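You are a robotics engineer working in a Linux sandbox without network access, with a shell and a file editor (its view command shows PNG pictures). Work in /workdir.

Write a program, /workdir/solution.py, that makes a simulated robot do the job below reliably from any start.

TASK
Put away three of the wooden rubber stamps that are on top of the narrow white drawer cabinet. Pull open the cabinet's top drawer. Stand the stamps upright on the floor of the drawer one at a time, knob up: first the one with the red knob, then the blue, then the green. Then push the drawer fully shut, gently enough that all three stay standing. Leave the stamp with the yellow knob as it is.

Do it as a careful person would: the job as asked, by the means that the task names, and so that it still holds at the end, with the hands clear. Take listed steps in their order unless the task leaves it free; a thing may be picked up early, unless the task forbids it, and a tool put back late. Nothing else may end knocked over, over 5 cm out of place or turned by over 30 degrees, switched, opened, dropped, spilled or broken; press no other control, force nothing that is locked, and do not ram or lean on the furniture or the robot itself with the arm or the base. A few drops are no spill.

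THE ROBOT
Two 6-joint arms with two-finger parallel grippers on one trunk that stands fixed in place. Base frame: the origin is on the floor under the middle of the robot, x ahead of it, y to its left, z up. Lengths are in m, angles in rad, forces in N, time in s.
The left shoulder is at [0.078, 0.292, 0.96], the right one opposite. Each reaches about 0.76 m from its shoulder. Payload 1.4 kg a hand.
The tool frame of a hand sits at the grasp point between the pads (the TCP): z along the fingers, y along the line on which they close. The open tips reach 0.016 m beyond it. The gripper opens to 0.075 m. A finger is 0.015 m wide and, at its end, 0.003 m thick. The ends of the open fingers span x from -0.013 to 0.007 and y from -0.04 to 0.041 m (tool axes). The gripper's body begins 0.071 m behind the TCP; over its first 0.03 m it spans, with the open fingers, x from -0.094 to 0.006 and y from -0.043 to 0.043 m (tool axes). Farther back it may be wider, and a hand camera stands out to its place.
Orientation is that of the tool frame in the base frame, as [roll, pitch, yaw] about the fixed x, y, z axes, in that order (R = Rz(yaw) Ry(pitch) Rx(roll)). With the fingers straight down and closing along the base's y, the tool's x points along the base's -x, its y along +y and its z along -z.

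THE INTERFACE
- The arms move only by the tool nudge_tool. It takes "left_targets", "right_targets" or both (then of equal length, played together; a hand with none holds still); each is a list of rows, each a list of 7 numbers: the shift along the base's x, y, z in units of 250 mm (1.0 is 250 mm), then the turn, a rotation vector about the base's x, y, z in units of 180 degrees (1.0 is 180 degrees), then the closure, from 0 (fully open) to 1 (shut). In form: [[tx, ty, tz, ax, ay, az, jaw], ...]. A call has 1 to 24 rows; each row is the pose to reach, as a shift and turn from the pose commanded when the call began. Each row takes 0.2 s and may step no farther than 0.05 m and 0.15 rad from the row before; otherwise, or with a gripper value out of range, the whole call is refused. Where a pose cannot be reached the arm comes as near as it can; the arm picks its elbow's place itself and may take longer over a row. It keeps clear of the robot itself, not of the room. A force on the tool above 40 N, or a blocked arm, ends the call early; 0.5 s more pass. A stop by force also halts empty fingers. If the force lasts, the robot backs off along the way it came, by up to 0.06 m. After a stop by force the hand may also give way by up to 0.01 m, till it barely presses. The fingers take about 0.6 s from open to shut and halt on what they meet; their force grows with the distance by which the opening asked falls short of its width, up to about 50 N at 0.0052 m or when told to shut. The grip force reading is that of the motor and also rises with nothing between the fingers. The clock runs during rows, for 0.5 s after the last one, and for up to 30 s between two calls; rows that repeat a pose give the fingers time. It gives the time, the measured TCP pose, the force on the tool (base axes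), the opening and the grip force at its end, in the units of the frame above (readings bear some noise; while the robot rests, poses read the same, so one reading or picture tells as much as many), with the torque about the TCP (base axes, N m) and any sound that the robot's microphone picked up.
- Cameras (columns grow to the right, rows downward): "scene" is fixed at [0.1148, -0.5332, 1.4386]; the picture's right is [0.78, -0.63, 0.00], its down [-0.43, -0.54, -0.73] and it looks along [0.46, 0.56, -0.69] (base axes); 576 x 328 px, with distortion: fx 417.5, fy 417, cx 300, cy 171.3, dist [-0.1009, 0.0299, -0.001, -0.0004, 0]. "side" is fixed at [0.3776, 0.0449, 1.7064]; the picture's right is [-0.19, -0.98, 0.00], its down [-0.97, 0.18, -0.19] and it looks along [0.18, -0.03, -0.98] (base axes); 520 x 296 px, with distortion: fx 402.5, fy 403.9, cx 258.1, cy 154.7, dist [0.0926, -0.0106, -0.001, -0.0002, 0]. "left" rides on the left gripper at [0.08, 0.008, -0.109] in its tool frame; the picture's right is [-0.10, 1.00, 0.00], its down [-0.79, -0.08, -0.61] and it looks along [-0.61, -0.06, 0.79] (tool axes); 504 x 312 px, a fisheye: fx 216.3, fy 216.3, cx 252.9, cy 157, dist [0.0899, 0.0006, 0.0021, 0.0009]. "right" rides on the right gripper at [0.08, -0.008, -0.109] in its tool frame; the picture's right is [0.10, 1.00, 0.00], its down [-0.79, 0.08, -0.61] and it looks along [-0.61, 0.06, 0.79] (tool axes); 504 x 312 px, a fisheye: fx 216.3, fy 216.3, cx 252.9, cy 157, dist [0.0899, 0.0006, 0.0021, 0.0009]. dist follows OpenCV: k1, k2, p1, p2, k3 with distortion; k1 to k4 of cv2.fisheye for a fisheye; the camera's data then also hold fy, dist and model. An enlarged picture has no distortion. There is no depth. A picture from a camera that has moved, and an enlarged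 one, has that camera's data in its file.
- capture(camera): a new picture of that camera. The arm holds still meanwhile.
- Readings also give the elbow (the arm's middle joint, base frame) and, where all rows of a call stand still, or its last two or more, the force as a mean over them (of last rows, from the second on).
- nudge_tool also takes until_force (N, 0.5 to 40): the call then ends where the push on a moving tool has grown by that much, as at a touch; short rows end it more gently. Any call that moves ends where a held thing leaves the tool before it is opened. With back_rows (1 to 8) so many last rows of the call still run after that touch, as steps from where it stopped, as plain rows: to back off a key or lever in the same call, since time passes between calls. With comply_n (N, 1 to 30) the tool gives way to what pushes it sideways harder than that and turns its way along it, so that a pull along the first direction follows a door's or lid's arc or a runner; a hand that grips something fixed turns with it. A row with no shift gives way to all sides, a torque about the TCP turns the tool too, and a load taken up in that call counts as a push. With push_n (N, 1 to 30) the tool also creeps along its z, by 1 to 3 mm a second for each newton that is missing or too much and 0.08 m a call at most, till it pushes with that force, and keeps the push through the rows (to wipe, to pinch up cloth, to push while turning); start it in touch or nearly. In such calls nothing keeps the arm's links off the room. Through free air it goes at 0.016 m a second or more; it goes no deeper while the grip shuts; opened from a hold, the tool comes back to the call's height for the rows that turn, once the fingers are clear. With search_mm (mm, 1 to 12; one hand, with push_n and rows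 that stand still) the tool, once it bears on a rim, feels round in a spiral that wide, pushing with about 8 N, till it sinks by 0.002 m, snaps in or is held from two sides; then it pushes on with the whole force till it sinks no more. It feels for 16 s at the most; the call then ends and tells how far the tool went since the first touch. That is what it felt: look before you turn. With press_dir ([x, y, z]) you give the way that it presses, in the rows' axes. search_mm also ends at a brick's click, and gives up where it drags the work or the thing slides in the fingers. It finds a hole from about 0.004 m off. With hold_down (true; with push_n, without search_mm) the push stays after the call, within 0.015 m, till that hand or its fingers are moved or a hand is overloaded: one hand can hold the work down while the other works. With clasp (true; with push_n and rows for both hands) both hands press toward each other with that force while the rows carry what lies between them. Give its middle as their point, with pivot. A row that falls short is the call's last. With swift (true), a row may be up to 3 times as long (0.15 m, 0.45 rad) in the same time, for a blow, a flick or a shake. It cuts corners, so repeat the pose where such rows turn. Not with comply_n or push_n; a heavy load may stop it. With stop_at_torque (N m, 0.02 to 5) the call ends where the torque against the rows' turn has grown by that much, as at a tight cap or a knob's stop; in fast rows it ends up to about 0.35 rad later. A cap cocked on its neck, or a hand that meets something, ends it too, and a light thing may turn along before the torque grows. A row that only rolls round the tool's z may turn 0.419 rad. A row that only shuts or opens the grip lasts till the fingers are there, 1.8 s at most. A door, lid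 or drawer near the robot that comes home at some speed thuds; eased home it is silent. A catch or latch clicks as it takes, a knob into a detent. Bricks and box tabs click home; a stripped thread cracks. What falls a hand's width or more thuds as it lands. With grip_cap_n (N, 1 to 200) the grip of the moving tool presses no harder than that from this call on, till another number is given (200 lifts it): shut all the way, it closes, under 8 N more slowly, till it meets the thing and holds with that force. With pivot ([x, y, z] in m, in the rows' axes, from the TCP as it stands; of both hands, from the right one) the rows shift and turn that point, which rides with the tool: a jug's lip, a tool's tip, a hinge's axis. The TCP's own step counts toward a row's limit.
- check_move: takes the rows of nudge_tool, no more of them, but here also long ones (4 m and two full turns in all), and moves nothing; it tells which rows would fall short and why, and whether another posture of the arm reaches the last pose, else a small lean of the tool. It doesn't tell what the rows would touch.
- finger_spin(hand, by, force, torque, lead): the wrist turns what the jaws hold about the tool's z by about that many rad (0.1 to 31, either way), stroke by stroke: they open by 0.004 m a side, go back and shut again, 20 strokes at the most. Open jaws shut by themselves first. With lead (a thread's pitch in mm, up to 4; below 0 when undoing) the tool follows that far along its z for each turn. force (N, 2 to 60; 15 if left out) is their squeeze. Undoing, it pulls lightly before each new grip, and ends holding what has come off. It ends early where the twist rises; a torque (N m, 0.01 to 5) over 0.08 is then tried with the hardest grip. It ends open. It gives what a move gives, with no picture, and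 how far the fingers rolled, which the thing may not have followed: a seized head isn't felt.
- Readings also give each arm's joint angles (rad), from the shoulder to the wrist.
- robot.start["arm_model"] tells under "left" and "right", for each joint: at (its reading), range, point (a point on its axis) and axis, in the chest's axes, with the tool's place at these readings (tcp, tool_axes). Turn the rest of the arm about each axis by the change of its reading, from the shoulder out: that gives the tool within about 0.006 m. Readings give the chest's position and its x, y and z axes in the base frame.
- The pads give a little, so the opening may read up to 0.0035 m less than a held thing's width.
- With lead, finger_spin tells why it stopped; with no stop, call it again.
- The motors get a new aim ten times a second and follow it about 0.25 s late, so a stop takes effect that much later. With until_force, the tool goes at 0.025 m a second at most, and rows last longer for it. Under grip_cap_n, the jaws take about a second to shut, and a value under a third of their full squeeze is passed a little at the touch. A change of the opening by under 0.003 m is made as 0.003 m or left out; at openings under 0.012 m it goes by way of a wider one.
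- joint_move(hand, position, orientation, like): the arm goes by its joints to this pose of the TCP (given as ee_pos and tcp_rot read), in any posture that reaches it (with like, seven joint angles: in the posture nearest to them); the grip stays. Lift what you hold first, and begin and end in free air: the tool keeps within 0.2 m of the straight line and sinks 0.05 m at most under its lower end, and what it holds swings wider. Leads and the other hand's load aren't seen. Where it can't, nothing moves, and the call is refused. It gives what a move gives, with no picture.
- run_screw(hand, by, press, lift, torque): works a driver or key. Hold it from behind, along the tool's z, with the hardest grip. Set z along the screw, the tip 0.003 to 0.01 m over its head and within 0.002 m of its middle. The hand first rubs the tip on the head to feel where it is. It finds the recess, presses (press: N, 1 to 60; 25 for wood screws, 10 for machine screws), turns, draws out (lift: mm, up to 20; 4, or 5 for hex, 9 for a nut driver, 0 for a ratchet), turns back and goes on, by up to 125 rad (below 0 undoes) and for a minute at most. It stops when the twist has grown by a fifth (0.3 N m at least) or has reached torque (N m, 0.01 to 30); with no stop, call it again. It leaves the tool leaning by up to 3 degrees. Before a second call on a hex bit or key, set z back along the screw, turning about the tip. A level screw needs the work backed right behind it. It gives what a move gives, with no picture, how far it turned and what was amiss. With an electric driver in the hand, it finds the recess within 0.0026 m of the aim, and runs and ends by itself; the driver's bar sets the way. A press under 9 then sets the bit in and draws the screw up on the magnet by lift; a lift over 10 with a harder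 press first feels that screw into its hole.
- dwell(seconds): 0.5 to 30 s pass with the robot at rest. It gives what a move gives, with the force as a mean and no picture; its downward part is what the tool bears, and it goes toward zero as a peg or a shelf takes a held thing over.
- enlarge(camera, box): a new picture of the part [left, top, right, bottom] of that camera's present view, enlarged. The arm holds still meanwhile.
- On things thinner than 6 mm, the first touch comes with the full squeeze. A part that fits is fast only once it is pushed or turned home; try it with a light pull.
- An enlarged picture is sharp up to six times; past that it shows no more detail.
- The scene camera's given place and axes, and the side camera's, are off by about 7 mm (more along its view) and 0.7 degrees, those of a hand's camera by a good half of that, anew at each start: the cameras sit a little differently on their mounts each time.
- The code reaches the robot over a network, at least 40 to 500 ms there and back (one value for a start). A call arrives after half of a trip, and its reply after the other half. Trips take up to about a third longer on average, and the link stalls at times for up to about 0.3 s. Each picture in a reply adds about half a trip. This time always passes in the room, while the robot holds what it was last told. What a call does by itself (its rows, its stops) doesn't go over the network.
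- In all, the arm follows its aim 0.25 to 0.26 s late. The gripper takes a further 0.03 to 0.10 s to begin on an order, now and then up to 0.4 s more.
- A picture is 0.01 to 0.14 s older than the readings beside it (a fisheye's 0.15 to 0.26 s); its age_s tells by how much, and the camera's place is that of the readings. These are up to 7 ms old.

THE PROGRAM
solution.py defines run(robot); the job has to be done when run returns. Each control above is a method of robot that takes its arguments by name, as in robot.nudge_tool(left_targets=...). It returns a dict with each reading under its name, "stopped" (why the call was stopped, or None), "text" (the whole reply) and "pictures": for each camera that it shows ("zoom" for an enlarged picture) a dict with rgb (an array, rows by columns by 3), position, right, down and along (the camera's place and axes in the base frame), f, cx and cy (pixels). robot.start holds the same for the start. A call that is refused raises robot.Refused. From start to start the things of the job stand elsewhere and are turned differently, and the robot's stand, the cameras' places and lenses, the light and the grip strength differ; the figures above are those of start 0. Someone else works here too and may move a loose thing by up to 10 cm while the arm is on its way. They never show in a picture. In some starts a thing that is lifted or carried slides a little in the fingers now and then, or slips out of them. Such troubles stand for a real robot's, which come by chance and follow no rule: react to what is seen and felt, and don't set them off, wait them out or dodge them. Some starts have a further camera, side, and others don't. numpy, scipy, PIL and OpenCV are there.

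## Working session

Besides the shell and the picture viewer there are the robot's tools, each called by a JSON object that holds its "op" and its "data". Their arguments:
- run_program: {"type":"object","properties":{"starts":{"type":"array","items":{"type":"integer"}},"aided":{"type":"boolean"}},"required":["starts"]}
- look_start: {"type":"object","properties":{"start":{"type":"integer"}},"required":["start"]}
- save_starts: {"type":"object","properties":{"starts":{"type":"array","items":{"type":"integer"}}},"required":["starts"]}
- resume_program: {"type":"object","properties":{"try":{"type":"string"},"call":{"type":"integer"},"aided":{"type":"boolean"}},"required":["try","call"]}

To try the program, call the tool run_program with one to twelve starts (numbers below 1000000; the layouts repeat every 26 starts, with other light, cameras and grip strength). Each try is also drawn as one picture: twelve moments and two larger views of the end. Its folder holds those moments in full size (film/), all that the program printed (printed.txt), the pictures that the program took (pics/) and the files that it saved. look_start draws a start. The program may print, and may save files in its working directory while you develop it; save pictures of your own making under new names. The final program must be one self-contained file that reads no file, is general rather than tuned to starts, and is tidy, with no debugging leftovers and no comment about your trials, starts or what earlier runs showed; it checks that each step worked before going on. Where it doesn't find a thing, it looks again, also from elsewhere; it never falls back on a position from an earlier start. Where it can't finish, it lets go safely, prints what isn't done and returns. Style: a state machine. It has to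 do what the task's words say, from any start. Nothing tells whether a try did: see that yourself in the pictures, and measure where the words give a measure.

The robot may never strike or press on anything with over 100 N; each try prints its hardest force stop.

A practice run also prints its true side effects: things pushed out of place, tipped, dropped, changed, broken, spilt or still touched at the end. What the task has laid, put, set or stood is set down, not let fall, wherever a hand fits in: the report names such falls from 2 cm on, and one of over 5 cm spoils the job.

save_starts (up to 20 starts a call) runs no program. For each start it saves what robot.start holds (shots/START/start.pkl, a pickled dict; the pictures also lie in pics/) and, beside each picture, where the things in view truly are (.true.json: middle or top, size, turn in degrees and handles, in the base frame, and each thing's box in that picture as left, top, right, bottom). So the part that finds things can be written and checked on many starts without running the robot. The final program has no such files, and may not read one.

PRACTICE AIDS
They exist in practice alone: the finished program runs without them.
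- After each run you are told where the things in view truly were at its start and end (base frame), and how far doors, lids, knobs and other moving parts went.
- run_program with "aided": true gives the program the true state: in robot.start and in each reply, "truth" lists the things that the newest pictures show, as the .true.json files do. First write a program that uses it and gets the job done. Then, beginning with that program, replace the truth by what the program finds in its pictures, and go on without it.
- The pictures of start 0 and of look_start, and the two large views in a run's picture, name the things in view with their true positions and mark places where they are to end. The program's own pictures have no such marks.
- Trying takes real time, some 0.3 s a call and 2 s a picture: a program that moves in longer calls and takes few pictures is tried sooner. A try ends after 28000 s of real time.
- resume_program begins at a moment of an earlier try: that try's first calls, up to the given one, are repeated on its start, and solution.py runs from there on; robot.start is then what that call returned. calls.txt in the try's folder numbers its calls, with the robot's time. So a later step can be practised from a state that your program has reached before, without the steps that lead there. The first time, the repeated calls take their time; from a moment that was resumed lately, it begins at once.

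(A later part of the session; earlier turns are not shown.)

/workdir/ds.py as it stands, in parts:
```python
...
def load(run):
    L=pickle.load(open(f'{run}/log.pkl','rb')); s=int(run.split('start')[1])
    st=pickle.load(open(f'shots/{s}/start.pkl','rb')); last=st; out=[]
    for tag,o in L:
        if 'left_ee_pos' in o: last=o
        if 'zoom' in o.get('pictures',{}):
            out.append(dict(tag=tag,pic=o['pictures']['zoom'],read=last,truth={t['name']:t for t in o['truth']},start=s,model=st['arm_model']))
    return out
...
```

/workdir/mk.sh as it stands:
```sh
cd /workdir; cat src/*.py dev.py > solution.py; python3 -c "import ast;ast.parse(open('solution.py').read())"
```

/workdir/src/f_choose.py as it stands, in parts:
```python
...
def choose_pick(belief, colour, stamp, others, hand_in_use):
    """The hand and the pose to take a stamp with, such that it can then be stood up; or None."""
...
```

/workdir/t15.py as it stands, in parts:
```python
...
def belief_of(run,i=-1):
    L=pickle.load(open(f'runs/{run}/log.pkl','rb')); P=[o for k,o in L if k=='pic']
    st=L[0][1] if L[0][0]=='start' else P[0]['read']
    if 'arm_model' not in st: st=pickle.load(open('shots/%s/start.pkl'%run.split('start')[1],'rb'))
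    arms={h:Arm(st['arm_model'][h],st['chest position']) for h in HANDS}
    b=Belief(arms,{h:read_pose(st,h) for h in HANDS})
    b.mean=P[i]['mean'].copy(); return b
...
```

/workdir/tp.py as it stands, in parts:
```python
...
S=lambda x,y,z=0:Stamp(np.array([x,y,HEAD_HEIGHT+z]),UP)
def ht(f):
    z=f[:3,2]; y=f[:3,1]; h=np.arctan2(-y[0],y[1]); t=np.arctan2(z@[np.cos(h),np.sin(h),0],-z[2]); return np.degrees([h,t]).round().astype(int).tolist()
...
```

```bash
cd /workdir; cat src/f_choose.py src/g_rig.py
```

```text
# ---------------------------------------------------------------- choosing poses

PICK_OPENING, RELEASE_OPENING, BAR_OPENING = 0.046, 0.038, 0.036
LANES = {"red": 0.06, "blue": 0.0, "green": -0.06}
HEADINGS = np.radians(np.arange(-60, 61, 7.5))


def holding_at(rotations, heads, grip):
    return pose(rotations, heads - rotations @ grip)


def choose_vantage(space, mount, target, variant):
    """A pose from which the target shows clear of the fingers; each variant looks from elsewhere."""
    heading, steepness, reach = combinations(HEADINGS[::2], np.radians([35, 45, 55, 65]),
                                             [0.27, 0.31, 0.35])
    sight = aim(heading, np.pi / 2 - steepness)[:, :, 2]
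    frames = holding_at(aim(heading, np.radians(70) - steepness), target - reach[:, None] * sight,
                        mount[:3, 3])
    liked_heading, liked_steepness = np.radians([(15, 48), (40, 62), (-10, 40)][variant % 3])
    merit = space.merit(frames[:, None], 0.04)
    score = (merit - np.abs(heading + SIDE[space.hand] * liked_heading)
             - 1.5 * np.abs(steepness - liked_steepness) - 4 * reach)
    return frames[np.argmax(np.where(merit > 0.3, score, -np.inf))] if merit.max() > 0.3 else None


@dataclass
class Haul:
    """How a hand works the drawer: leaning from its side, and turning about the bar on the way."""
    hand: str
    lean: float
    pitches: list
    width: float

    def poses(self, slides):
        pitches = np.interp(slides, [CATCH_REACH, self.width], self.pitches)
        return pose(bar_aim(self.hand, pitches, self.lean), BAR - np.multiply.outer(slides, [1, 0, 0]))


def choose_haul(belief, stamps):
    """The way to work the drawer that opens it widest while the arm stays at ease, or None."""
    best, most = None, -np.inf
    leans = np.radians([15, 22, 29, 36])
    for hand, width in product(HANDS, np.arange(0.2, 0.271, 0.01)):
        ends = []
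        for slide, pitches in ((0.0, np.arange(25, 56, 5)), (width, np.arange(-12, 36, 3))):
            lean, pitch = np.meshgrid(leans, np.radians(pitches), indexing="ij")
            frames = pose(bar_aim(hand, pitch, lean), BAR - [slide, 0, 0])
            paths = np.stack([frames, off_bar(frames, 0.03), off_bar(frames, 0.06)], axis=2)
            merit = Space(belief, hand, BAR_OPENING, stamps, slide=slide).merit(paths, 0.012)
            liked = np.where(merit > 0, merit - 0.3 * np.abs(pitch - np.radians(30)), -np.inf)
            ends.append((liked.max(axis=1), np.radians(pitches)[liked.argmax(axis=1)]))
        score = np.minimum(ends[0][0], 0.7) + np.minimum(ends[1][0], 0.5) + 8 * width - 0.3 * SIDE[hand]
        score -= 0.2 * np.abs(leans - np.radians(27))
        index = np.argmax(score)
        if score[index] > most:
            best, most = Haul(hand, leans[index], [end[1][index] for end in ends], width), score[index]
    return best


@dataclass
class Manner:
    """A family of poses for taking a stamp by its knob and standing it up."""
    grip: np.ndarray
    headings: np.ndarray
    tilts: np.ndarray
    greatest_lean: float
    spot_count: int

    def lean_cost(self, level_tilts):
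        lean = np.abs(np.subtract.outer(level_tilts, self.tilts))
        return np.where(lean < self.greatest_lean, 4 * lean, np.inf)


# The usual manner, and the fingertips' for a stamp that has toppled or is hard to reach.
MANNERS = (Manner(np.array([-0.005, 0, 0.001]), HEADINGS, np.radians(np.arange(15, 79, 3)), 0.16, 10),
           Manner(np.array([-0.001, 0, 0.008]), np.radians(np.arange(-135, 136, 15)),
                  np.radians(np.arange(-54, 79, 6)), 0.38, 40))


def level_tilt(axes):
    """The tilt of the hand at which a stamp with this axis in the tool frame stands upright."""
    return np.arctan2(-axes[..., 0], -axes[..., 2])


def reward(merit):
    return np.where(merit > 0, 0.7 * np.log(np.maximum(merit, 1e-9)), -np.inf)


def free_spots(space, colour):
    """Places for a stamp's foot, the best first: in the drawer or, as a stopover, on the top."""
    x, y = combinations([-0.046, -0.06, -0.08, -0.11, -0.14, -0.17], np.linspace(-0.06, 0.06, 5))
    top_x, top_y = combinations([0.04], np.linspace(-0.09, 0.09, 7))
    feet = np.vstack([np.c_[x, y, np.full(len(x), TRAY_FLOOR)], np.c_[top_x, top_y, np.zeros(len(top_x))]])
    liking = np.r_[2 * x - 15 * np.abs(y - LANES[colour]), 3 * SIDE[space.hand] * top_y - 2.5]
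    room = box_distance(feet + HEAD_HEIGHT * UP, space.boxes)
    for stamp in space.stamps:
        room = np.minimum(room, stamp_distance(feet + 0.01 * UP, stamp))
    room = np.minimum((room - BLOCK_RADIUS - 0.002) / 0.012, 1)
    liking = np.where(room > 0, liking + 0.4 * room, -np.inf)
    order = np.argsort(-liking)
    return feet[order], liking[order]


def choose_places(space, colour, manner, held=None):
    """For each of the manner's tilts, the best pose that stands the stamp on a spot, and its score."""
    feet, liking = free_spots(space, colour)
    tilt, spot, heading = combinations(manner.tilts, np.arange(len(feet))[:manner.spot_count], manner.headings)
    rotations = aim(heading, tilt)
    heads = feet[spot] + HEAD_HEIGHT * (UP if held is None else UP + rotations @ held.axis * [1, 1, 0])
    frames = holding_at(rotations, heads, manner.grip if held is None else held.head)
    merit = space.merit(np.stack([frames, shifted(frames, 0.04 * UP)], axis=1), 0.014)
    score = (reward(merit) + liking[spot] - 0.1 * np.abs(heading)).reshape(len(manner.tilts), -1)
    best = np.arange(len(score)) * score.shape[1] + score.argmax(axis=1)
    return frames[best], score.max(axis=1)


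def choose_pick(belief, colour, stamp, others, hand_in_use):
    """The hand and the pose to take a stamp with, such that it can then be stood up; or None."""
    for manner in MANNERS:
        best, most = None, -np.inf
        tilt, heading = combinations(manner.tilts, manner.headings)
        frames = holding_at(aim(heading, tilt), stamp.head, manner.grip)
        axes = stamp.axis @ frames[:, :3, :3]
        paths = np.stack([frames if stamp.upright else shifted(frames, 0.008 * UP),
                          backed(frames, 0.03, 0.5), backed(frames, 0.06, 0.5)], axis=1)
        for hand in HANDS:
            merit = Space(belief, hand, PICK_OPENING, others).merit(paths, 0.016)
            fit = (merit > 0) & (np.abs(axes[:, 1]) < 0.3) & (stamp.upright or manner is MANNERS[-1])
            if not fit.any():
                continue
            placing = choose_places(Space(belief, hand, RELEASE_OPENING, others), colour, manner)[1]
            onward = np.max(placing - manner.lean_cost(level_tilt(axes)), axis=1)
            awkward = (0.3 * np.abs(tilt - np.radians(38)) + 0.15 * np.abs(heading + 0.3 * SIDE[hand])
                       + 2 * np.abs(axes[:, 1]))
            score = np.where(fit, 1.5 * reward(merit) + onward - awkward + 0.2 * (hand == hand_in_use), -np.inf)
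            if score.max() > most:
                best, most = (hand, frames[np.argmax(score)]), score.max()
        if best is not None:
            return best
    return None


def choose_place(space, colour, held):
    """The pose to stand the held stamp up with, or None."""
    for manner in MANNERS:
        near = replace(manner, tilts=level_tilt(held.axis) + manner.greatest_lean * np.linspace(-0.99, 0.99, 7))
        frames, score = choose_places(space, colour, near, held)
        score = score - near.lean_cost(level_tilt(held.axis))
        if np.isfinite(score.max()):
            return frames[np.argmax(score)]
    return None


# ---------------------------------------------------------------- driving the robot

VIEW_BOX = [120, 0, 386, 266]
ROWS_PER_CALL, LONGEST_ROW = 24, 0.046
ROW_UNITS = np.array([0.25] * 3 + [np.pi] * 3)
# How far friction lets each joint lag behind its command, to either side.
BACKLASH = np.radians([0.15, 0.8, 0.35, 0.3, 0.3, 0.25])


class Rig:
    """The robot's hands and their cameras, addressed by true poses in the cabinet's frame."""

    def __init__(self, robot):
        self.robot, self.readings = robot, robot.start
        self.arms = {hand: Arm(robot.start["arm_model"][hand], robot.start["chest position"])
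                     for hand in HANDS}
        self.belief = Belief(self.arms, {hand: self.reading(hand) for hand in HANDS})
        self.lag = {hand: np.zeros(6) for hand in HANDS}
        self.closure = dict.fromkeys(HANDS, 0.0)
        self.mounts, self.mount_support = {}, dict.fromkeys(HANDS, 0.0)
        for hand in HANDS:
            data = robot.start["pictures"][hand]
            axes = Rotation.from_matrix(np.transpose([data["right"], data["down"], data["along"]]))
            self.mounts[hand] = inverse(self.reading(hand)) @ pose(axes.as_matrix(), data["position"])
        self.given_mounts = dict(self.mounts)
        self.cabinet_seen = False

    def reading(self, hand):
        rotation = Rotation.from_euler("xyz", self.readings[hand + "_tcp_rot"])
        return pose(rotation.as_matrix(), self.readings[hand + "_ee_pos"])

    def joints(self, hand):
        return self.arms[hand].solve(self.reading(hand))[0]

    def commanded(self, hand):
        return self.arms[hand].forward(self.joints(hand) + self.lag[hand])

    def pose(self, hand):
        return self.belief.true_pose(hand, self.reading(hand))

    def opening(self, hand):
        return self.readings[hand + "_gripper_width"]

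    def heard(self, sound):
        return sound in str(self.readings.get("heard"))

    def nudge(self, hand, aims, loaded=False, **options):
        """Command these poses in one call; False if it was stopped or fell short.

        A `loaded` hand has hold of the drawer, so that it may lag by more than the backlash.
        """
        before, start = self.reading(hand), self.commanded(hand)
        rows = [[*np.round(step_between(start, frame) / ROW_UNITS, 6).tolist(), self.closure[hand]]
                for frame in aims]
        self.readings = self.robot.nudge_tool(**{hand + "_targets": rows}, **options)
        self.belief.moved(hand, step_between(before, self.reading(hand)))
        done = not self.readings["stopped"] and "out of reach" not in self.readings["text"]
        lag = self.arms[hand].solve(aims[-1])[0] - self.joints(hand) if done else np.zeros(6)
        self.lag[hand] = lag if loaded else np.clip(lag, -BACKLASH, BACKLASH)
        return done

    def send(self, hand, aims, **options):
        legs = zip([self.commanded(hand), *aims], aims)
        rows = np.vstack([straight(first, last, LONGEST_ROW) for first, last in legs])
        return all(self.nudge(hand, part, **options)
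                   for part in np.array_split(rows, -(-len(rows) // ROWS_PER_CALL)))

    def follow(self, hand, readings, **options):
        """Pass through these poses of the base frame, leading each joint by its backlash."""
        joints = np.vstack([self.joints(hand), self.arms[hand].solve(readings)[0]])
        lead = np.clip(self.lag[hand], -BACKLASH, BACKLASH)
        load, aims = self.lag[hand] - lead, []
        for before, after in zip(joints, joints[1:]):
            lead = np.clip(lead + 6 * (after - before), -BACKLASH, BACKLASH)
            aims.append(after + lead + load)
        return self.send(hand, self.arms[hand].forward(np.array(aims)), **options)

    def play(self, hand, frames, **options):
        return self.follow(hand, self.belief.reading_for(hand, frames), **options)

    def move(self, hand, goal, stride, within=None):
        """Go straight to a pose, by `stride` in each row; with `within`, try again until that near."""
        for _ in range(3):
            if not self.play(hand, straight(self.pose(hand), goal, stride)):
                return False
            miss = step_between(self.pose(hand), goal)
            if within is None or np.linalg.norm(miss * [1, 1, 1, 0.05, 0.05, 0.05]) < within:
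                break
        return True

    def relax(self, hand):
        """Take back whatever pull or push the hand exerts."""
        self.send(hand, straight(self.commanded(hand), self.reading(hand), 0.01))

    def set_opening(self, hand, opening, **options):
        closure = float(1 - opening / FULL_OPENING)
        if closure != self.closure[hand] or options:
            self.closure[hand] = closure
            self.nudge(hand, [self.commanded(hand)] * 2, **options)

    def grip(self, hand, force):
        self.set_opening(hand, 0.0, grip_cap_n=force)

    def picture(self, hand):
        """A picture at rest, with the camera's mount gauged on the fingers while it is still unsure."""
        self.readings = self.robot.dwell(seconds=0.5)
        picture = Picture(self.robot.enlarge(camera=hand, box=VIEW_BOX)["pictures"]["zoom"])
        if self.mount_support[hand] < 0.85 and self.closure[hand] == 0:
            fit = fit_mount(picture, self.given_mounts[hand], self.opening(hand))
            if fit.support > max(self.mount_support[hand], 0.5):
                self.mounts[hand], self.mount_support[hand] = fit.state()[0], fit.support
        picture.hide_gripper(self.mounts[hand], self.opening(hand))
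        return picture

    def fit_cabinet(self, hand, picture, ajar):
        return EdgeFit(picture, self.mounts[hand], self.pose(hand), self.belief.slide,
                       self.belief.doubt(hand, self.reading(hand)), cabinet_model(ajar), 0.0005).run()

    def accept(self, hand, fit):
        self.cabinet_seen = fit.count >= 25 and fit.support > 0.42 and fit.surprise() < 40
        if self.cabinet_seen:
            self.belief.observe(hand, self.reading(hand), *fit.state(), fit.cov)
        return self.cabinet_seen

    def look(self, hand):
        """Take a picture, correct the hand's pose by it, and give the paints that it shows."""
        picture = self.picture(hand)
        self.accept(hand, self.fit_cabinet(hand, picture, ajar=self.belief.slide > 0.002))
        return Paints(picture, self.pose(hand) @ self.mounts[hand])

    def search_cabinet(self, hand):
        """Try places for the cabinet all over the floor ahead, and keep the one that fits the picture."""
        picture = self.picture(hand)

        def attempt(place):
            self.belief.assume(Belief.PLACE, [*place, HEIGHT, 0], [0.02, 0.02, 0.002, 0.05])
            return self.fit_cabinet(hand, picture, ajar=False)

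        def worth(fit):
            return fit.support * min(fit.count / 200, 1) - 0.003 * fit.surprise()

        place = max(product(np.arange(0.5, 0.71, 0.05), np.arange(-0.12, 0.19, 0.05)),
                    key=lambda guess: worth(attempt(guess)))
        fit = attempt(place)
        return worth(fit) > 0.62 and self.accept(hand, fit)
```

```bash
cd /workdir; cat src/h_job.py; cat tp.py; cat t15.py
```

```text
# ---------------------------------------------------------------- the job

# Poses of the base frame, high over the furniture: a place, a heading and a tilt in degrees.
LOOKOUTS = [("right", (0.42, -0.05, 0.90), 10, 20), ("left", (0.42, 0.05, 0.90), -10, 20),
            ("right", (0.38, -0.15, 0.96), 0, 20), ("left", (0.40, 0.12, 0.97), 0, 25)]
PARKING = {"left": ((0.33, 0.33, 0.95), 0, 10), "right": ((0.33, -0.33, 0.95), 0, 10)}
TOP_FRONT, TOP_BACK = np.array([0.06, 0.0, 0.03]), np.array([0.18, 0.0, 0.03])
DRAWER_BACK, DRAWER_FRONT = np.array([-0.07, 0.0, -0.075]), np.array([-0.16, 0.0, -0.075])
KNOB_FORCE, CATCH_FORCE, HAUL_FORCE = 18, 50, 14
LIFT, HOVER = 0.017, 0.013


class Stuck(Exception):
    """The job cannot go on."""


class Job:
    """A state machine: each state is a method that acts, checks the outcome and returns the next state."""

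    def __init__(self, robot):
        self.rig = Rig(robot)
        self.belief = self.rig.belief
        self.hand, self.parked = None, set()
        self.stamps, self.stowed = {}, []
        self.unseen, self.slipped = set(ORDER), None
        self.haul, self.bar_offset = None, np.zeros(3)
        self.held, self.taken_at, self.goal = None, None, None
        self.visits = Counter()

    @property
    def colour(self):
        """The stamp whose turn it is, or None."""
        return next((colour for colour in ORDER if colour not in self.stowed), None)

    @property
    def others(self):
        return [stamp for colour, stamp in self.stamps.items() if colour != self.colour]

    def run(self):
        state = self.find_cabinet
        try:
            while state is not None:
                self.visits[state.__name__, self.colour] += 1
                if self.visits[state.__name__, self.colour] > 12:
                    raise Stuck(f"the step '{state.__name__.replace('_', ' ')}' keeps failing")
                state = state()
        except (Stuck, self.rig.robot.Refused) as reason:
            self.give_up(reason)

    # Moves and looks that the states share.

    def space(self, opening=None):
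        opening = self.rig.opening(self.hand) if opening is None else opening
        stamps = list(self.stamps.values()) if self.held is None else self.others
        return Space(self.belief, self.hand, opening, stamps, self.held)

    def travel(self, goal, margin=0.03, stride=0.033):
        corners = self.space().route(self.rig.pose(self.hand), goal, margin)
        return corners is not None and all(self.rig.move(self.hand, corner, stride) for corner in corners)

    def hover(self, hand, place, heading, tilt):
        goal = pose(aim(np.radians(heading), np.radians(tilt)), place)
        if not self.rig.follow(hand, straight(self.rig.reading(hand), goal, 0.035)):
            raise Stuck("the arm met something")

    def park(self, hand):
        if hand == self.hand:
            aloft = pose(aim(-0.3 * SIDE[hand], 0.4), [-0.14, 0.06 * SIDE[hand], 0.26])
            if self.rig.pose(hand)[2, 3] < 0.2 and not any(self.travel(aloft) for _ in range(3)):
                raise Stuck("there is no free way for the hand")
            self.hand = None
        if hand not in self.parked:
            self.hover(hand, *PARKING[hand])
            self.parked.add(hand)

    def use(self, hand):
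        self.park(OTHER[hand])
        self.parked.discard(hand)
        self.hand = hand

    def note_stamps(self, paints):
        """Bring the stamps' places up to date from a picture, and give the colours that showed well."""
        seen = set()
        for colour in COLOURS if self.rig.cabinet_seen else ():
            stamp = resting_stamp(paints.blobs(colour), self.belief.slide, may_lie=colour in ORDER)
            if stamp is None or stamp.sigma > 0.006:
                continue
            if stamp.match > 0.8 or colour not in ORDER or stamp.same_as(self.stamps.get(colour)):
                self.stamps[colour] = stamp
                seen.add(colour)
        self.unseen -= seen
        self.stowed = [colour for colour in self.stowed if self.stamps[colour].put_away]
        return seen

    def survey(self, target, variant=0):
        """Look at a place from above, and give the colours of the stamps that showed."""
        vantage = choose_vantage(self.space(FULL_OPENING), self.rig.mounts[self.hand], target, variant)
        if vantage is None or not self.travel(vantage):
            return set()
        self.rig.set_opening(self.hand, FULL_OPENING)
        return self.note_stamps(self.rig.look(self.hand))

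    def search(self, colour):
        """Look for a stamp where it was last, then all over the top and the drawer."""
        last = [self.stamps[colour].middle] if colour in self.stamps else []
        for variant in range(3):
            for place in last + [TOP_FRONT, DRAWER_BACK, TOP_BACK, DRAWER_FRONT]:
                if colour in self.survey(place, variant):
                    return
        raise Stuck(f"the {colour} stamp was not found")

    def bring_to(self, place):
        """Carry the held stamp to just over that pose or, with none, back to where it was taken."""
        self.goal = self.taken_at if place is None else place
        return self.travel(shifted(self.goal, 2 * HOVER * UP), margin=0.013, stride=0.016)

    def haul_to(self, slide, stride, **options):
        """Move the held handle towards that slide."""
        count = int(abs(slide - self.belief.slide) / stride) + 1
        frames = self.haul.poses(np.linspace(self.belief.slide, slide, count + 1)[1:])
        return self.hauled(self.rig.play(self.hand, shifted(frames, self.bar_offset), loaded=True, **options))

    def tug(self, shift, **options):
        """Lead the hand that holds the handle on by a short way, whether the drawer follows or not."""
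        start = self.rig.commanded(self.hand)
        rows = straight(start, shifted(start, self.belief.cabinet()[:3, :3] @ shift), 0.0025)
        return self.hauled(self.rig.send(self.hand, rows, loaded=True, **options))

    def hauled(self, done):
        self.belief.assume(Belief.SLIDE, BAR[0] + self.bar_offset[0] - self.rig.pose(self.hand)[0, 3], 0.01)
        return done and self.holds_bar()

    def holds_bar(self):
        return 0.006 < self.rig.opening(self.hand) < 0.017

    def holds_knob(self):
        return 0.013 < self.rig.opening(self.hand) < 0.025

    # The states that find the things and work the drawer.

    def find_cabinet(self):
        for hand in HANDS:
            self.rig.picture(hand)
        for hand, *view in LOOKOUTS:
            self.use(hand)
            self.hover(hand, *view)
            if self.rig.search_cabinet(hand):
                return self.find_stamps
            self.hand = None
        raise Stuck("the cabinet was not found")

    def find_stamps(self):
        for variant in range(3):
            self.survey(TOP_FRONT, variant)
            if not self.unseen:
                break
        self.haul = choose_haul(self.belief, list(self.stamps.values()))
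        if self.haul is None:
            raise Stuck("the drawer's handle is out of reach")
        return self.take_handle

    def take_handle(self):
        rig, hand = self.rig, self.haul.hand

        def on_bar():
            return self.haul.poses(self.belief.slide)

        def in_sight():
            rig.look(hand)
            return rig.cabinet_seen or self.visits["take_handle", self.colour] > 3

        self.use(hand)
        rig.set_opening(hand, BAR_OPENING)
        if not self.travel(off_bar(on_bar(), 0.07)):
            return self.take_handle
        if self.belief.slide > 0:
            self.belief.assume(Belief.SLIDE, self.belief.slide, 0.012)
        if not in_sight():
            return self.gauge_drawer
        if not (rig.move(hand, off_bar(on_bar(), 0.032), 0.015) and in_sight()):
            return self.release_handle
        if not all(rig.move(hand, off_bar(on_bar(), gap), 0.007, within=0.004) for gap in (0.026, 0.0)):
            return self.release_handle
        rig.grip(hand, HAUL_FORCE if self.belief.slide > CATCH_REACH else CATCH_FORCE)
        if not self.holds_bar():
            return self.release_handle
        self.bar_offset = (rig.pose(hand) - on_bar())[:3, 3] * [1, 0, 0]
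        return self.pull_drawer if self.colour else self.push_drawer

    def pull_drawer(self):
        """Pull harder and harder until the catch lets go, then draw the drawer out in a light grip."""
        for _ in range(12):
            if self.belief.slide > CATCH_REACH or not self.tug([-0.011, 0, -0.002]):
                break
        if self.belief.slide > CATCH_REACH and self.holds_bar():
            self.rig.relax(self.hand)
            if self.haul_to(self.haul.width - 0.025, 0.014, grip_cap_n=HAUL_FORCE):
                self.haul_to(self.haul.width, 0.008)
        return self.release_handle

    def push_drawer(self):
        """Ease the drawer in, and press it home in a firm grip that keeps the catch from snapping."""
        if self.belief.slide < CATCH_REACH + 0.01 or self.haul_to(CATCH_REACH + 0.005, 0.01):
            blocked_steps, patience, clicked = 0, 1 + self.visits["push_drawer", None] * 2, False
            for _ in range(16):
                before = self.belief.slide
                step = 0.008 if before > 0.012 else 0.004
                if not self.tug([step, 0, 0], grip_cap_n=CATCH_FORCE) or clicked:
                    break
                clicked = self.rig.heard("click")
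                blocked_steps = blocked_steps + 1 if before - self.belief.slide < step / 3 else 0
                if blocked_steps == patience:
                    break
        return self.release_handle

    def release_handle(self):
        rig, hand = self.rig, self.hand
        rig.relax(hand)
        rig.set_opening(hand, BAR_OPENING)
        rig.play(hand, np.array([off_bar(rig.pose(hand), gap) for gap in np.linspace(0.01, 0.07, 7)]))
        return self.gauge_drawer

    def gauge_drawer(self):
        """See how far out the drawer truly is."""
        self.belief.assume(Belief.SLIDE, max(self.belief.slide, SHUT_GAP), 0.012)
        self.rig.look(self.hand)
        for variant in range(3):
            if not self.rig.cabinet_seen:
                self.belief.assume(Belief.SLIDE, self.belief.slide, 0.03)
                self.survey(BAR - [self.belief.slide - 0.06, 0, 0], variant)
        if not self.rig.cabinet_seen:
            raise Stuck("the drawer cannot be made out")
        if self.belief.slide < SHUT_GAP:
            self.belief.assume(Belief.SLIDE, 0.0, 1e-4)
        if self.colour is None:
            return self.finish if self.belief.slide == 0 else self.take_handle
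        return self.locate if self.belief.slide > self.haul.width - 0.025 else self.take_handle

    # The states that put one stamp away.

    def locate(self):
        """See the stamp afresh. One that has slipped into the drawer is to be set down anew."""
        colour = self.colour
        if colour in self.stamps and not self.stamps[colour].put_away:
            choice = choose_pick(self.belief, colour, self.stamps[colour], self.others, self.hand)
            self.use(choice[0] if choice else self.hand)
        self.search(colour)
        if self.colour != colour:
            return self.locate
        if not self.stamps[colour].put_away or colour == self.slipped:
            return self.plan_pick
        self.stowed.append(colour)
        return self.locate if self.colour else self.check_stamps

    def plan_pick(self):
        """Choose the grasp. What seems out of reach is first seen with the other hand's camera, too."""
        colour, tries = self.colour, self.visits["plan_pick", self.colour]
        choice = choose_pick(self.belief, colour, self.stamps[colour], self.others, self.hand)
        if self.stamps[colour].put_away and (choice is None or tries > 6):
            self.slipped = None
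            return self.locate
        if choice is None and tries > 3:
            raise Stuck(f"the {colour} stamp cannot be reached")
        if choice is None or choice[0] != self.hand:
            self.use(OTHER[self.hand])
            return self.locate
        self.goal = choice[1]
        return self.approach

    def approach(self):
        rig, hand, colour = self.rig, self.hand, self.colour
        before, stamp, standoff = dict(self.stamps), self.stamps[colour], backed(self.goal, 0.06, 0.5)
        rig.set_opening(hand, PICK_OPENING)
        if not self.travel(standoff, margin=0.025):
            return self.locate
        paints = rig.look(hand)
        self.note_stamps(paints)
        undisturbed = all(self.stamps[other].same_as(before[other]) for other in before)
        if not undisturbed or knob_near(paints, colour, stamp, self.belief.slide) is None:
            return self.locate
        if (rig.move(hand, backed(self.goal, 0.025, 0.5), 0.012, within=0.005)
                and rig.move(hand, self.goal, 0.008)):
            seen = knob_near(rig.look(hand), colour, stamp, self.belief.slide)
            if seen is not None:
                self.stamps[colour], self.goal = seen, shifted(self.goal, seen.head - stamp.head)
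                return self.grasp
        rig.move(hand, standoff, 0.015)
        return self.locate

    def grasp(self):
        rig, hand, stamp = self.rig, self.hand, self.stamps[self.colour]
        for _ in range(3):
            miss = apply(inverse(rig.pose(hand)), stamp.head) - apply(inverse(self.goal), stamp.head)
            if abs(miss[1]) < 0.002 and np.linalg.norm(miss) < 0.004:
                break
            rig.move(hand, self.goal, 0.008)
        rig.grip(hand, KNOB_FORCE)
        if not self.holds_knob():
            return self.back_off
        here = self.taken_at = rig.pose(hand)
        self.held = Stamp(apply(inverse(here), stamp.head) * [1, 0, 1], stamp.axis @ here[:3, :3])
        rig.move(hand, shifted(here, LIFT * UP), 0.008, within=0.006)
        return self.carry if self.holds_knob() else self.back_off

    def carry(self):
        space = Space(self.belief, self.hand, RELEASE_OPENING, self.others)
        arrived = self.bring_to(choose_place(space, self.colour, self.held))
        if not self.holds_knob():
            return self.back_off
        return self.set_down if arrived else self.carry

    def set_down(self):
        rig, hand = self.rig, self.hand
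        rig.look(hand)
        if self.holds_knob() and rig.move(hand, shifted(self.goal, HOVER * UP), 0.006, within=0.004):
            rig.move(hand, shifted(self.goal, -0.003 * UP), 0.003)
            if rig.pose(hand)[2, 3] > self.goal[2, 3]:
                rig.move(hand, shifted(rig.pose(hand), -0.004 * UP), 0.002)
        return self.back_off

    def back_off(self):
        """Open the fingers and draw them clear of the knob."""
        rig, hand = self.rig, self.hand
        if self.held is not None:
            self.stamps[self.colour] = standing_under(apply(rig.pose(hand), self.held.head))
            self.slipped = None if self.holds_knob() else self.colour
        self.held, self.unseen = None, set(ORDER)
        rig.set_opening(hand, RELEASE_OPENING)
        rig.move(hand, shifted(rig.pose(hand), 0.035 * UP), 0.01)
        return self.locate

    def check_stamps(self):
        """Before the drawer is shut, see each stamp stand in it once more."""
        for colour in ORDER:
            if colour in self.unseen:
                self.search(colour)
        return self.locate if self.colour else self.take_handle

    # The ends.

    def clear_hands(self):
        for hand in sorted(HANDS, key=lambda hand: hand != self.hand):
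            self.park(hand)

    def finish(self):
        self.clear_hands()
        print("The red, blue and green stamps stand in the top drawer, and it is shut.")

    def give_up(self, reason):
        """Put down or let go of what the hand holds, clear the hands and tell what is left to do."""
        with suppress(Stuck, self.rig.robot.Refused):
            if self.held is not None:
                self.bring_to(None)
                self.set_down()
                self.back_off()
            elif self.hand is not None and self.holds_bar():
                self.release_handle()
            self.clear_hands()
        undone = [f"putting the {colour} stamp away" for colour in ORDER if colour not in self.stowed]
        if undone or self.belief.slide != 0:
            undone.append("shutting the drawer on all three")
        print(f"Stopped, as {reason}. Not done: {', '.join(undone) or 'parking the hands'}.")


def run(robot):
    Job(robot).run()
from t15 import *
import time
S=lambda x,y,z=0:Stamp(np.array([x,y,HEAD_HEIGHT+z]),UP)
def ht(f):
    z=f[:3,2]; y=f[:3,1]; h=np.arctan2(-y[0],y[1]); t=np.arctan2(z@[np.cos(h),np.sin(h),0],-z[2]); return np.degrees([h,t]).round().astype(int).tolist()
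def plan(b,colour,stamp,others):
    t=time.time(); c=choose_pick(b,colour,stamp,others,'right'); t1=time.time()-t
    if c is None: return f'None({t1:.0f}s)'
    hand,g=c; held=Stamp(apply(inverse(g),stamp.head),stamp.axis@g[:3,:3])
    p=choose_place(Space(b,hand,RELEASE_OPENING,others),colour,held)
    if p is None: return 'NOPLACE'
    sp=Space(b,hand,0.02,others,held); r=sp.route(shifted(g,0.017*UP),shifted(p,0.026*UP),0.013)
    return f"{hand[0]}{ht(g)}->{ht(p)}{(apply(p,held.foot)*1000).round().astype(int).tolist()} lean{np.degrees(np.arccos((p[:3,:3]@held.axis)[2].clip(0,1))):.0f} r{r and len(r)} ({t1:.1f}s)"
if __name__=='__main__':
    for run in ['016_start104','013_start0']:
        b=belief_of(run,7)
        print(plan(b,'red',S(0.087,0.108),[S(0.035,0.005),S(0.055,-0.067),S(0.227,0)]))
        print(plan(b,'blue',S(0.035,0.005),[S(-0.046,0.06,TRAY_FLOOR),S(0.055,-0.067),S(0.227,0)]))
    for run in ['015_start19','015_start22']:
      b=belief_of(run,-5)
      for p in ([0.05,0.05,0.0103],[-0.06,0.0,TRAY_FLOOR+0.0103]):
        for az in range(0,360,45):
            ax=about(2,np.radians(az))[:,0]
            print(run,p[:2],az,plan(b,'red',Stamp(np.array(p)+0.015*ax,ax),[S(0.055,-0.067),S(0.17,0)]))
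from show import *
def belief_of(run,i=-1):
    L=pickle.load(open(f'runs/{run}/log.pkl','rb')); P=[o for k,o in L if k=='pic']
    st=L[0][1] if L[0][0]=='start' else P[0]['read']
    if 'arm_model' not in st: st=pickle.load(open('shots/%s/start.pkl'%run.split('start')[1],'rb'))
    arms={h:Arm(st['arm_model'][h],st['chest position']) for h in HANDS}
    b=Belief(arms,{h:read_pose(st,h) for h in HANDS})
    b.mean=P[i]['mean'].copy(); return b
if __name__=='__main__':
  S=lambda x,y:Stamp(np.array([x,y,HEAD_HEIGHT]),UP)
  for run in ['016_start104','013_start0']:
    b=belief_of(run,7); print(run,b.mean[:5],np.degrees(b.mean[5:11]),np.degrees(b.mean[23:29]))
    red=S(0.087,0.108); others=[S(0.035,0.005),S(0.055,-0.067),S(0.227,0)]
    for hand in HANDS:
        tilt,heading=combinations(TILTS,HEADINGS)
        fr=holding_at(aim(heading,tilt),red.head); paths=np.stack([fr,backed(fr,0.03,0.5),backed(fr,0.06,0.5)],axis=1)
        sp=Space(b,hand,PICK_OPENING,others); e=sp.ease(paths).min(1); c=sp.clearance(paths).min(1)
        print(hand,'best ease',e.max())
        for i in np.argsort(-np.minimum(e,c*50))[:6]: print('   ',np.degrees([tilt[i],heading[i]]),e[i].round(2),(c[i]*1000).round(1),np.degrees(sp.postures(fr[i])[0]).round(0).tolist(),sp.postures(fr[i])[1].round(3))
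```

```bash
cd /workdir; cat dev.py; grep -n trace *.py | grep -v solution | head; awk 'length>108{print FILENAME": "FNR": "length}' src/*.py; which pyflakes flake8 pylint; python3 -m pyflakes --version
```

```text
# DEV LOGGING
import pickle as _pk, traceback as _tb
_F=None; _L=[]; _N=[0]
def _p(*a):
    _F.write(' '.join(str(x) for x in a)+'\n'); _F.flush()
def _mm(v): return str((np.asarray(v)*1000).round(1).tolist()).replace(',','')
def _wrap(cls,name,after):
    f=getattr(cls,name)
    def g(*a,**k):
        r=f(*a,**k); after(r,*a,**k); return r
    g.__name__=name; setattr(cls,name,g)
_nudge0=Rig.nudge
def _nudge(rig,hand,aims,**k):
    c=rig.commanded(hand); r=_nudge0(rig,hand,aims,**k); steps=[step_between(c,a) for a in aims]
    o=rig.readings; _N[0]+=1
    snd=[x[:150] for x in o['text'].split('\n') if 'out of reach' in x or 'hear' in x.lower()]
    k.pop('loaded',0); cl=''
    if _J[0].hand==hand and _J[0].stamps: cl='c%.0f'%(1000*Space(rig.belief,hand,rig.opening(hand),_J[0].others).clearance(rig.pose(hand)))
    _p(f"   {_N[0]} t{o['time_s']} {hand[0]} n{len(steps)} d{_mm(steps[-1][:3])} at{_mm(rig.pose(hand)[:3,3])} F{np.round(o[hand+'_wrist_force']).astype(int)} w{o[hand+'_gripper_width']} {cl} {k or ''} {'STOP '+str(o['stopped']) if o['stopped'] else ''}",*snd)
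    _L.append(('nudge',dict(o,hand=hand,steps=np.array(steps),opts=k,n=_N[0],pose=rig.pose(hand))))
    return r
Rig.nudge=_nudge
_wrap(Rig,'move',lambda r,rig,hand,goal,*a,**k:_p('      miss',_mm(step_between(goal,rig.pose(hand))[:3]),np.degrees(step_between(goal,rig.pose(hand))[3:]).round(1)))
_J=[None]
def _pic(r,rig,hand):
    o=[x for k,x in _L if k=='nudge']
    if o:
        d=np.subtract(rig.readings[hand+'_ee_pos'],o[-1][hand+'_ee_pos'])
        if np.abs(d).max()>0.0007: _p('      CREEP',_mm(d))
    _N[0]+=2; _L.append(('pic',dict(n=_N[0],hand=hand,rgb=r.rgb.astype(np.uint8),f=r.f,centre=r.centre,read=rig.readings,mount=rig.mounts[hand],mean=rig.belief.mean.copy(),cov=rig.belief.cov.copy())))
_wrap(Rig,'picture',_pic)
def _acc(r,rig,hand,fit):
    _p(f"   {_N[0]} LOOK {hand[0]} ok={r} sup{fit.support:.2f} n{fit.count} ch{_mm(fit.change[[0,1,2,6]])} {np.degrees(fit.change[3:6]).round(1)} slide{rig.belief.slide:.3f}")
    _L[-1][1]['pose']=rig.pose(hand); _L[-1][1]['trace']=getattr(fit,'trace',None); _L[-1][1]['slide']=rig.belief.slide
_wrap(Rig,'accept',_acc)
def _st(s): return 'None' if s is None else f"{_mm(s.head)} ax{s.axis.round(2)} m{s.match:.2f} s{s.sigma*1000:.1f}"
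_kn=knob_near
def knob_near(b,c,e,*a,**k):
    r=_kn(b,c,e,*a,**k); _p('   near',_st(r),'exp',_mm(e.head)); return r
_wrap(Job,'note_stamps',lambda r,job,*a,**k:_p('   seen',*[f'{c[0]}:{_st(job.stamps[c])}' for c in sorted(r)]))
def _state(name):
    f=getattr(Job,name)
    def g(job):
        _p(f'== {name} {job.colour} {job.hand}',job.haul if name=='take_handle' else ''); return f(job)
    g.__name__=name; setattr(Job,name,g)
for _n,_f in list(vars(Job).items()):
    if callable(_f) and _f.__code__.co_argcount==1 and _n not in('run','holds_bar','holds_knob','clear_hands') and _n==_f.__name__ and _f.__code__.co_name!='g': _state(_n)
def run(robot):
    global _F
    _F=open('log.txt','w'); _L.clear(); _N[0]=0; _L.append(('start',{k:v for k,v in robot.start.items() if k!='pictures'}))
    try:
        job=_J[0]=Job(robot); job.run()
    except Exception:
        _p(_tb.format_exc()); print('CRASH',_tb.format_exc()[-400:])
    finally:
        _pk.dump(_L,open('log.pkl','wb'))
dev.py:4:import pickle as _pk, traceback as _tb
dev.py:36:    _L[-1][1]['pose']=rig.pose(hand); _L[-1][1]['trace']=getattr(fit,'trace',None); _L[-1][1]['slide']=rig.belief.slide
lib.py:10:    if hasattr(fit,'trace'):
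lib.py:11:        for p,t in zip(*fit.trace): cv2.circle(im,tuple(((p+.5)*2-.5).round().astype(int).tolist()),3,(0,255,0) if t>.5 else (0,0,255),-1)
show.py:18:            if p.get('trace') is not None:
show.py:19:                for q,t in zip(*p['trace']): cv2.circle(im,tuple(((q+.5)*2-.5).round().astype(int).tolist()),2,(0,255,0) if t>.5 else (0,0,255),-1)
src/b_edges.py: 231: 109
src/e_plan.py: 111: 110
src/e_plan.py: 121: 111
src/f_choose.py: 109: 111
src/f_choose.py: 137: 112
src/f_choose.py: 148: 112
src/h_job.py: 123: 110which: no pyflakes in (/usr/local/sbin:/usr/local/bin:/usr/sbin:/usr/bin:/sbin:/bin)
which: no flake8 in (/usr/local/sbin:/usr/local/bin:/usr/sbin:/usr/bin:/sbin:/bin)
which: no pylint in (/usr/local/sbin:/usr/local/bin:/usr/sbin:/usr/bin:/sbin:/bin)
python3.13: No module named pyflakes
```

```bash
cd /workdir; python3 - <<'E'
import json,glob
for s in range(26):
    t=json.load(open(sorted(glob.glob(f'shots/{s}/pics/*side.true.json')+glob.glob(f'shots/{s}/pics/*scene.true.json'))[0]))
    if s==0: print(json.dumps(t)[:2500])
E
```

```text
{"time_s": 0.0, "things": [{"name": "top drawer", "centre": [0.765, -0.02, 0.537], "handles": [[0.607, -0.02, 0.552]], "moves": "slides", "axis": [-1.0, 0.0, 0.0], "now": 0.0, "shut_open": [0.0, 0.315], "box": [304, 187, 364, 257]}, {"name": "thanks stamp", "centre": [0.733, 0.088, 0.648], "size": [0.046, 0.024, 0.056], "yaw": -155.0, "tilt": 0, "foot_top_z": [0.62, 0.676], "box": [322, 151, 337, 172]}, {"name": "for you stamp", "centre": [0.681, -0.015, 0.648], "size": [0.046, 0.024, 0.056], "yaw": 4.0, "tilt": 0, "foot_top_z": [0.62, 0.676], "box": [332, 180, 350, 202]}, {"name": "hello stamp", "centre": [0.701, -0.087, 0.648], "size": [0.046, 0.024, 0.056], "yaw": -146.0, "tilt": 0, "foot_top_z": [0.62, 0.676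], "box": [360, 192, 372, 215]}, {"name": "green-backed scouring sponge", "centre": [0.58, 0.225, 0.756], "corners": [[0.626, 0.253, 0.743], [0.536, 0.256, 0.743], [0.534, 0.197, 0.743], [0.624, 0.193, 0.757]], "top_z": 0.772, "box": [234, 123, 263, 144]}, {"name": "wooden gift tag", "centre": [0.46, 0.355, 0.741], "size": [0.08, 0.045, 0.003], "yaw": -85.0, "tilt": 0, "foot_top_z": [0.74, 0.743]}, {"name": "paint brush", "centre": [0.63, 0.296, 0.745], "size": [0.184, 0.01, 0.01], "yaw": 3.0, "tilt": 9, "foot_top_z": [0.739, 0.751]}, {"name": "wooden gift tag", "centre": [0.465, 0.45, 0.741], "size": [0.08, 0.045, 0.003], "yaw": -96.0, "tilt": 0, "foot_top_z": [0.74, 0.743]}, {"name": "wooden plaque", "centre": [0.59, 0.385, 0.743], "size": [0.1, 0.065, 0.006], "yaw": -86.0, "tilt": 0, "foot_top_z": [0.74, 0.746]}, {"name": "paint pot lid", "centre": [0.72, 0.235, 0.776], "size": [0.053, 0.053, 0.012], "yaw": -90.0, "tilt": 0, "foot_top_z": [0.77, 0.782]}, {"name": "paint pot", "centre": [0.72, 0.235, 0.76], "size": [0.048, 0.048, 0.04], "yaw": -90.0, "tilt": 0, "foot_top_z": [0.74, 0.78]}]}
```

```bash
cd /workdir; python3 - <<'E'
import json,glob,numpy as np
for s in range(26):
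    T={}
    for f in glob.glob(f'shots/{s}/pics/*.true.json'):
        for t in json.load(open(f))['things']: T[t['name']]=t
    d=T['top drawer']; h=np.array(d['handles'][0]); front=h[:2]+[0.038,0]
    print(s,front.round(3),[(k.split()[0],((np.array(v['centre'][:2])-front)*1000).round().astype(int).tolist()) for k,v in T.items() if 'stamp' in k])
E
ls runs | tr '\n' ' '
```

```text
0 [ 0.645 -0.02 ] [('thanks', [88, 108]), ('for', [36, 5]), ('hello', [56, -67])]
1 [0.545 0.08 ] [('thanks', [39, 81]), ('for', [58, 1]), ('hello', [73, -93])]
2 [0.545 0.03 ] [('thanks', [36, 61]), ('for', [24, -39]), ('hello', [64, -107]), ('congrats', [150, 0])]
3 [0.595 0.03 ] [('thanks', [70, 120]), ('for', [57, -40]), ('hello', [57, -119])]
4 [0.595 0.03 ] [('thanks', [61, 107]), ('for', [42, 18]), ('hello', [38, -120])]
5 [0.545 0.03 ] [('thanks', [29, 111]), ('for', [74, 58]), ('hello', [40, -47])]
6 [0.595 0.08 ] [('thanks', [84, 86]), ('for', [21, 55]), ('hello', [55, -110])]
7 [0.595 0.08 ] [('thanks', [90, 32]), ('for', [26, -31]), ('hello', [43, -118])]
8 [0.595 0.08 ] [('thanks', [70, 113]), ('for', [22, 56]), ('hello', [43, -78])]
9 [0.595 0.03 ] [('thanks', [35, 50]), ('for', [81, -58]), ('hello', [46, -128])]
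10 [0.545 0.03 ] [('thanks', [66, 63]), ('for', [99, -10]), ('hello', [51, -96])]
11 [0.595 0.03 ] [('thanks', [101, 76]), ('for', [66, 7]), ('hello', [96, -64])]
12 [0.595 0.08 ] [('thanks', [87, 82]), ('for', [44, -36]), ('hello', [83, -111])]
13 [0.545 0.08 ] [('thanks', [56, 70]), ('for', [45, -75]), ('hello', [100, -100])]
14 [0.595 0.08 ] [('thanks', [39, 86]), ('for', [44, 12]), ('hello', [93, -50])]
15 [0.545 0.03 ] [('thanks', [40, 83]), ('for', [54, 20]), ('hello', [96, -119])]
16 [0.595 0.08 ] [('thanks', [23, 124]), ('for', [22, -20]), ('hello', [48, -126])]
17 [0.545 0.03 ] [('thanks', [28, 48]), ('for', [78, -44]), ('hello', [95, -111]), ('congrats', [161, 0])]
18 [0.595 0.03 ] [('thanks', [97, 59]), ('for', [58, -27]), ('hello', [78, -120])]
19 [0.595 0.03 ] [('thanks', [45, 39]), ('for', [65, -26]), ('hello', [74, -116])]
20 [0.595 0.03 ] [('thanks', [26, 70]), ('for', [44, -6]), ('hello', [70, -91])]
21 [0.645 0.03 ] [('thanks', [39, 72]), ('for', [61, 13]), ('hello', [25, -80])]
22 [0.545 0.03 ] [('thanks', [83, 68]), ('for', [38, -31]), ('hello', [35, -113])]
23 [0.595 0.08 ] [('thanks', [95, 59]), ('for', [39, -15]), ('hello', [60, -105])]
24 [0.545 0.03 ] [('thanks', [28, 97]), ('for', [68, 13]), ('hello', [79, -120]), ('congrats', [143, 0])]
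25 [0.595 0.03 ] [('thanks', [34, 83]), ('for', [91, 50]), ('hello', [95, -85])]
003_start9 004_start9 005_start9 006_start9 007_start1 007_start10 007_start15 007_start21 007_start26 007_start3 007_start6 007_start8 008_start1 009_start1 010_start0 010_start11 010_start2 010_start3 010_start4 010_start5 010_start7 010_start8 011_start10 011_start12 011_start13 011_start14 011_start15 011_start16 011_start17 011_start2 011_start6 011_start9 012_start15 013_start0 013_start18 013_start19 013_start21 014_start0 014_start15 014_start19 015_start19 015_start20 015_start21 015_start22 015_start23 015_start24 015_start25 015_start27 016_start1007 016_start104 016_start20019 016_start28 016_start300121 016_start33 016_start5013 016_start654321 016_start77777 016_start999001 017_start104 017_start130 017_start156 017_start41 018_start130 018_start156 018_start182 018_start42 018_start43 019_start1 019_start2 019_start3 019_start4 019_start5 019_start6 020_start6 021_start10 021_start11 021_start12 021_start7 021_start8 021_start9 022_start13 022_start14 022_start16 
```

```bash
cd /workdir; sh mk.sh; cat > t22.py <<'E'
from tp import *
import sys
for run in sys.argv[1:]:
    b=belief_of(run,9); print(run,b.mean[:5].round(3))
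    for x in (0.025,0.07,0.11,0.15,0.19):
        row=[]
        for y in (0.125,0.06,0,-0.06,-0.125):
            c=choose_pick(b,'red',S(x,y),[S(x+0.075,0)] if x>0.1 else [S(0.2,0)],'right')
            row.append('   none   ' if c is None else f'{c[0][0]}{ht(c[1])}'.ljust(10))
        print(x,*row,flush=True)
E
export OMP_NUM_THREADS=1; (timeout 550 python3 t22.py 018_start130 015_start21 015_start19 > a.txt &  timeout 550 python3 t22.py 015_start23 015_start22 011_start13 > b.txt; wait); cat a.txt b.txt
```

```text
015_start23 [0.599 0.085 0.621 0.004 0.257]
0.025 l[23, 39]  l[-15, 39] l[-15, 39] l[-15, 45] r[15, 51] 
0.07 l[23, 45]  l[-15, 45] l[-15, 48] l[-23, 57] r[23, 54] 
0.11 l[15, 57]  l[-15, 57] l[-15, 57] l[-15, 66] r[23, 63] 
0.15 l[0, 60]   l[-15, 60]    none       none       none   
0.19    none       none       none       none       none   
015_start22 [ 0.542  0.03   0.62  -0.01   0.236]
0.025 l[23, 39]  r[23, 48]  r[15, 39]  r[15, 39]  r[15, 39] 
0.07 l[23, 39]  l[-15, 39] r[23, 48]  r[15, 39]  r[15, 39] 
0.11 l[15, 48]  l[-15, 42] l[-15, 51] r[15, 51]  r[15, 42] 
0.15 l[15, 54]  l[-15, 54] l[-23, 57] r[23, 57]  r[15, 54] 
0.19 l[0, 57]   l[-15, 60]    none       none    r[23, 63] 
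011_start13 [ 0.554  0.076  0.621 -0.011  0.251]
0.025 l[23, 39]  l[-15, 39] r[15, 51]  r[15, 45]  r[15, 45] 
0.07 l[23, 39]  l[-15, 39] l[-15, 39] r[15, 51]  r[15, 45] 
0.11 l[23, 45]  l[-15, 42] l[-15, 48] l[-23, 57] r[15, 51] 
0.15 l[15, 54]  l[-15, 54] l[-15, 57] l[-23, 60] r[23, 57] 
0.19 l[0, 60]   l[-15, 60]    none       none    r[15, 78] Traceback (most recent call last):
  File "/workdir/t22.py", line 4, in <module>
    b=belief_of(run,9); print(run,b.mean[:5].round(3))
  File "/workdir/t15.py", line 5, in belief_of
    if 'arm_model' not in st: st=pickle.load(open('shots/%s/start.pkl'%run.split('start')[1],'rb'))
                                             ~~~~^^^^^^^^^^^^^^^^^^^^^^^^^^^^^^^^^^^^^^^^^^^^^^^^^
FileNotFoundError: [Errno 2] No such file or directory: 'shots/130/start.pkl'
```

```bash
cd /workdir; sed -i "s|run.split('start')\[1\]|(int(run.split('start')[1]) if int(run.split('start')[1])<40 else int(run.split('start')[1])%26)|" t15.py
export OMP_NUM_THREADS=1; (timeout 550 python3 t22.py 018_start130 018_start182 > a.txt &  timeout 550 python3 t22.py  015_start21 015_start19 > b.txt; wait); cat a.txt b.txt
```

```text
018_start130 [ 0.656 -0.012  0.621  0.021  0.252]
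0.025 l[15, 57]  l[-15, 57] r[23, 57]  r[15, 57]  r[15, 57] 
0.07 l[0, 57]   l[-23, 66]    none    r[15, 66]  r[15, 60] 
0.11    none       none       none       none       none   
0.15    none       none       none       none       none   
0.19    none       none       none       none       none   
018_start182 [ 0.656 -0.013  0.62   0.021  0.254]
0.025 l[15, 57]  l[-23, 57] r[23, 57]  r[15, 57]  r[15, 54] 
0.07 l[0, 60]   l[-23, 66]    none    r[15, 66]  r[15, 60] 
0.11    none       none       none       none       none   
0.15    none       none       none       none       none   
0.19    none       none       none       none       none   
015_start21 [ 0.646  0.026  0.62  -0.015  0.263]
0.025 l[15, 51]  l[-15, 51] l[-23, 57] r[15, 57]  r[15, 51] 
0.07 l[7, 57]   l[-15, 60] l[-23, 69] r[23, 66]  r[15, 57] 
0.11 l[0, 72]      none       none       none    r[15, 72] 
0.15    none       none       none       none       none   
0.19    none       none       none       none       none   
015_start19 [ 0.597  0.022  0.62  -0.013  0.267]
0.025 l[23, 39]  l[-15, 39] r[15, 51]  r[15, 45]  r[15, 45] 
0.07 l[15, 48]  l[-15, 48] l[-23, 57] r[23, 54]  r[15, 45] 
0.11 l[7, 57]   l[-15, 57] l[-15, 63] r[15, 60]  r[15, 57] 
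0.15 l[0, 60]      none       none       none    r[15, 69] 
0.19    none       none       none       none       none   
```

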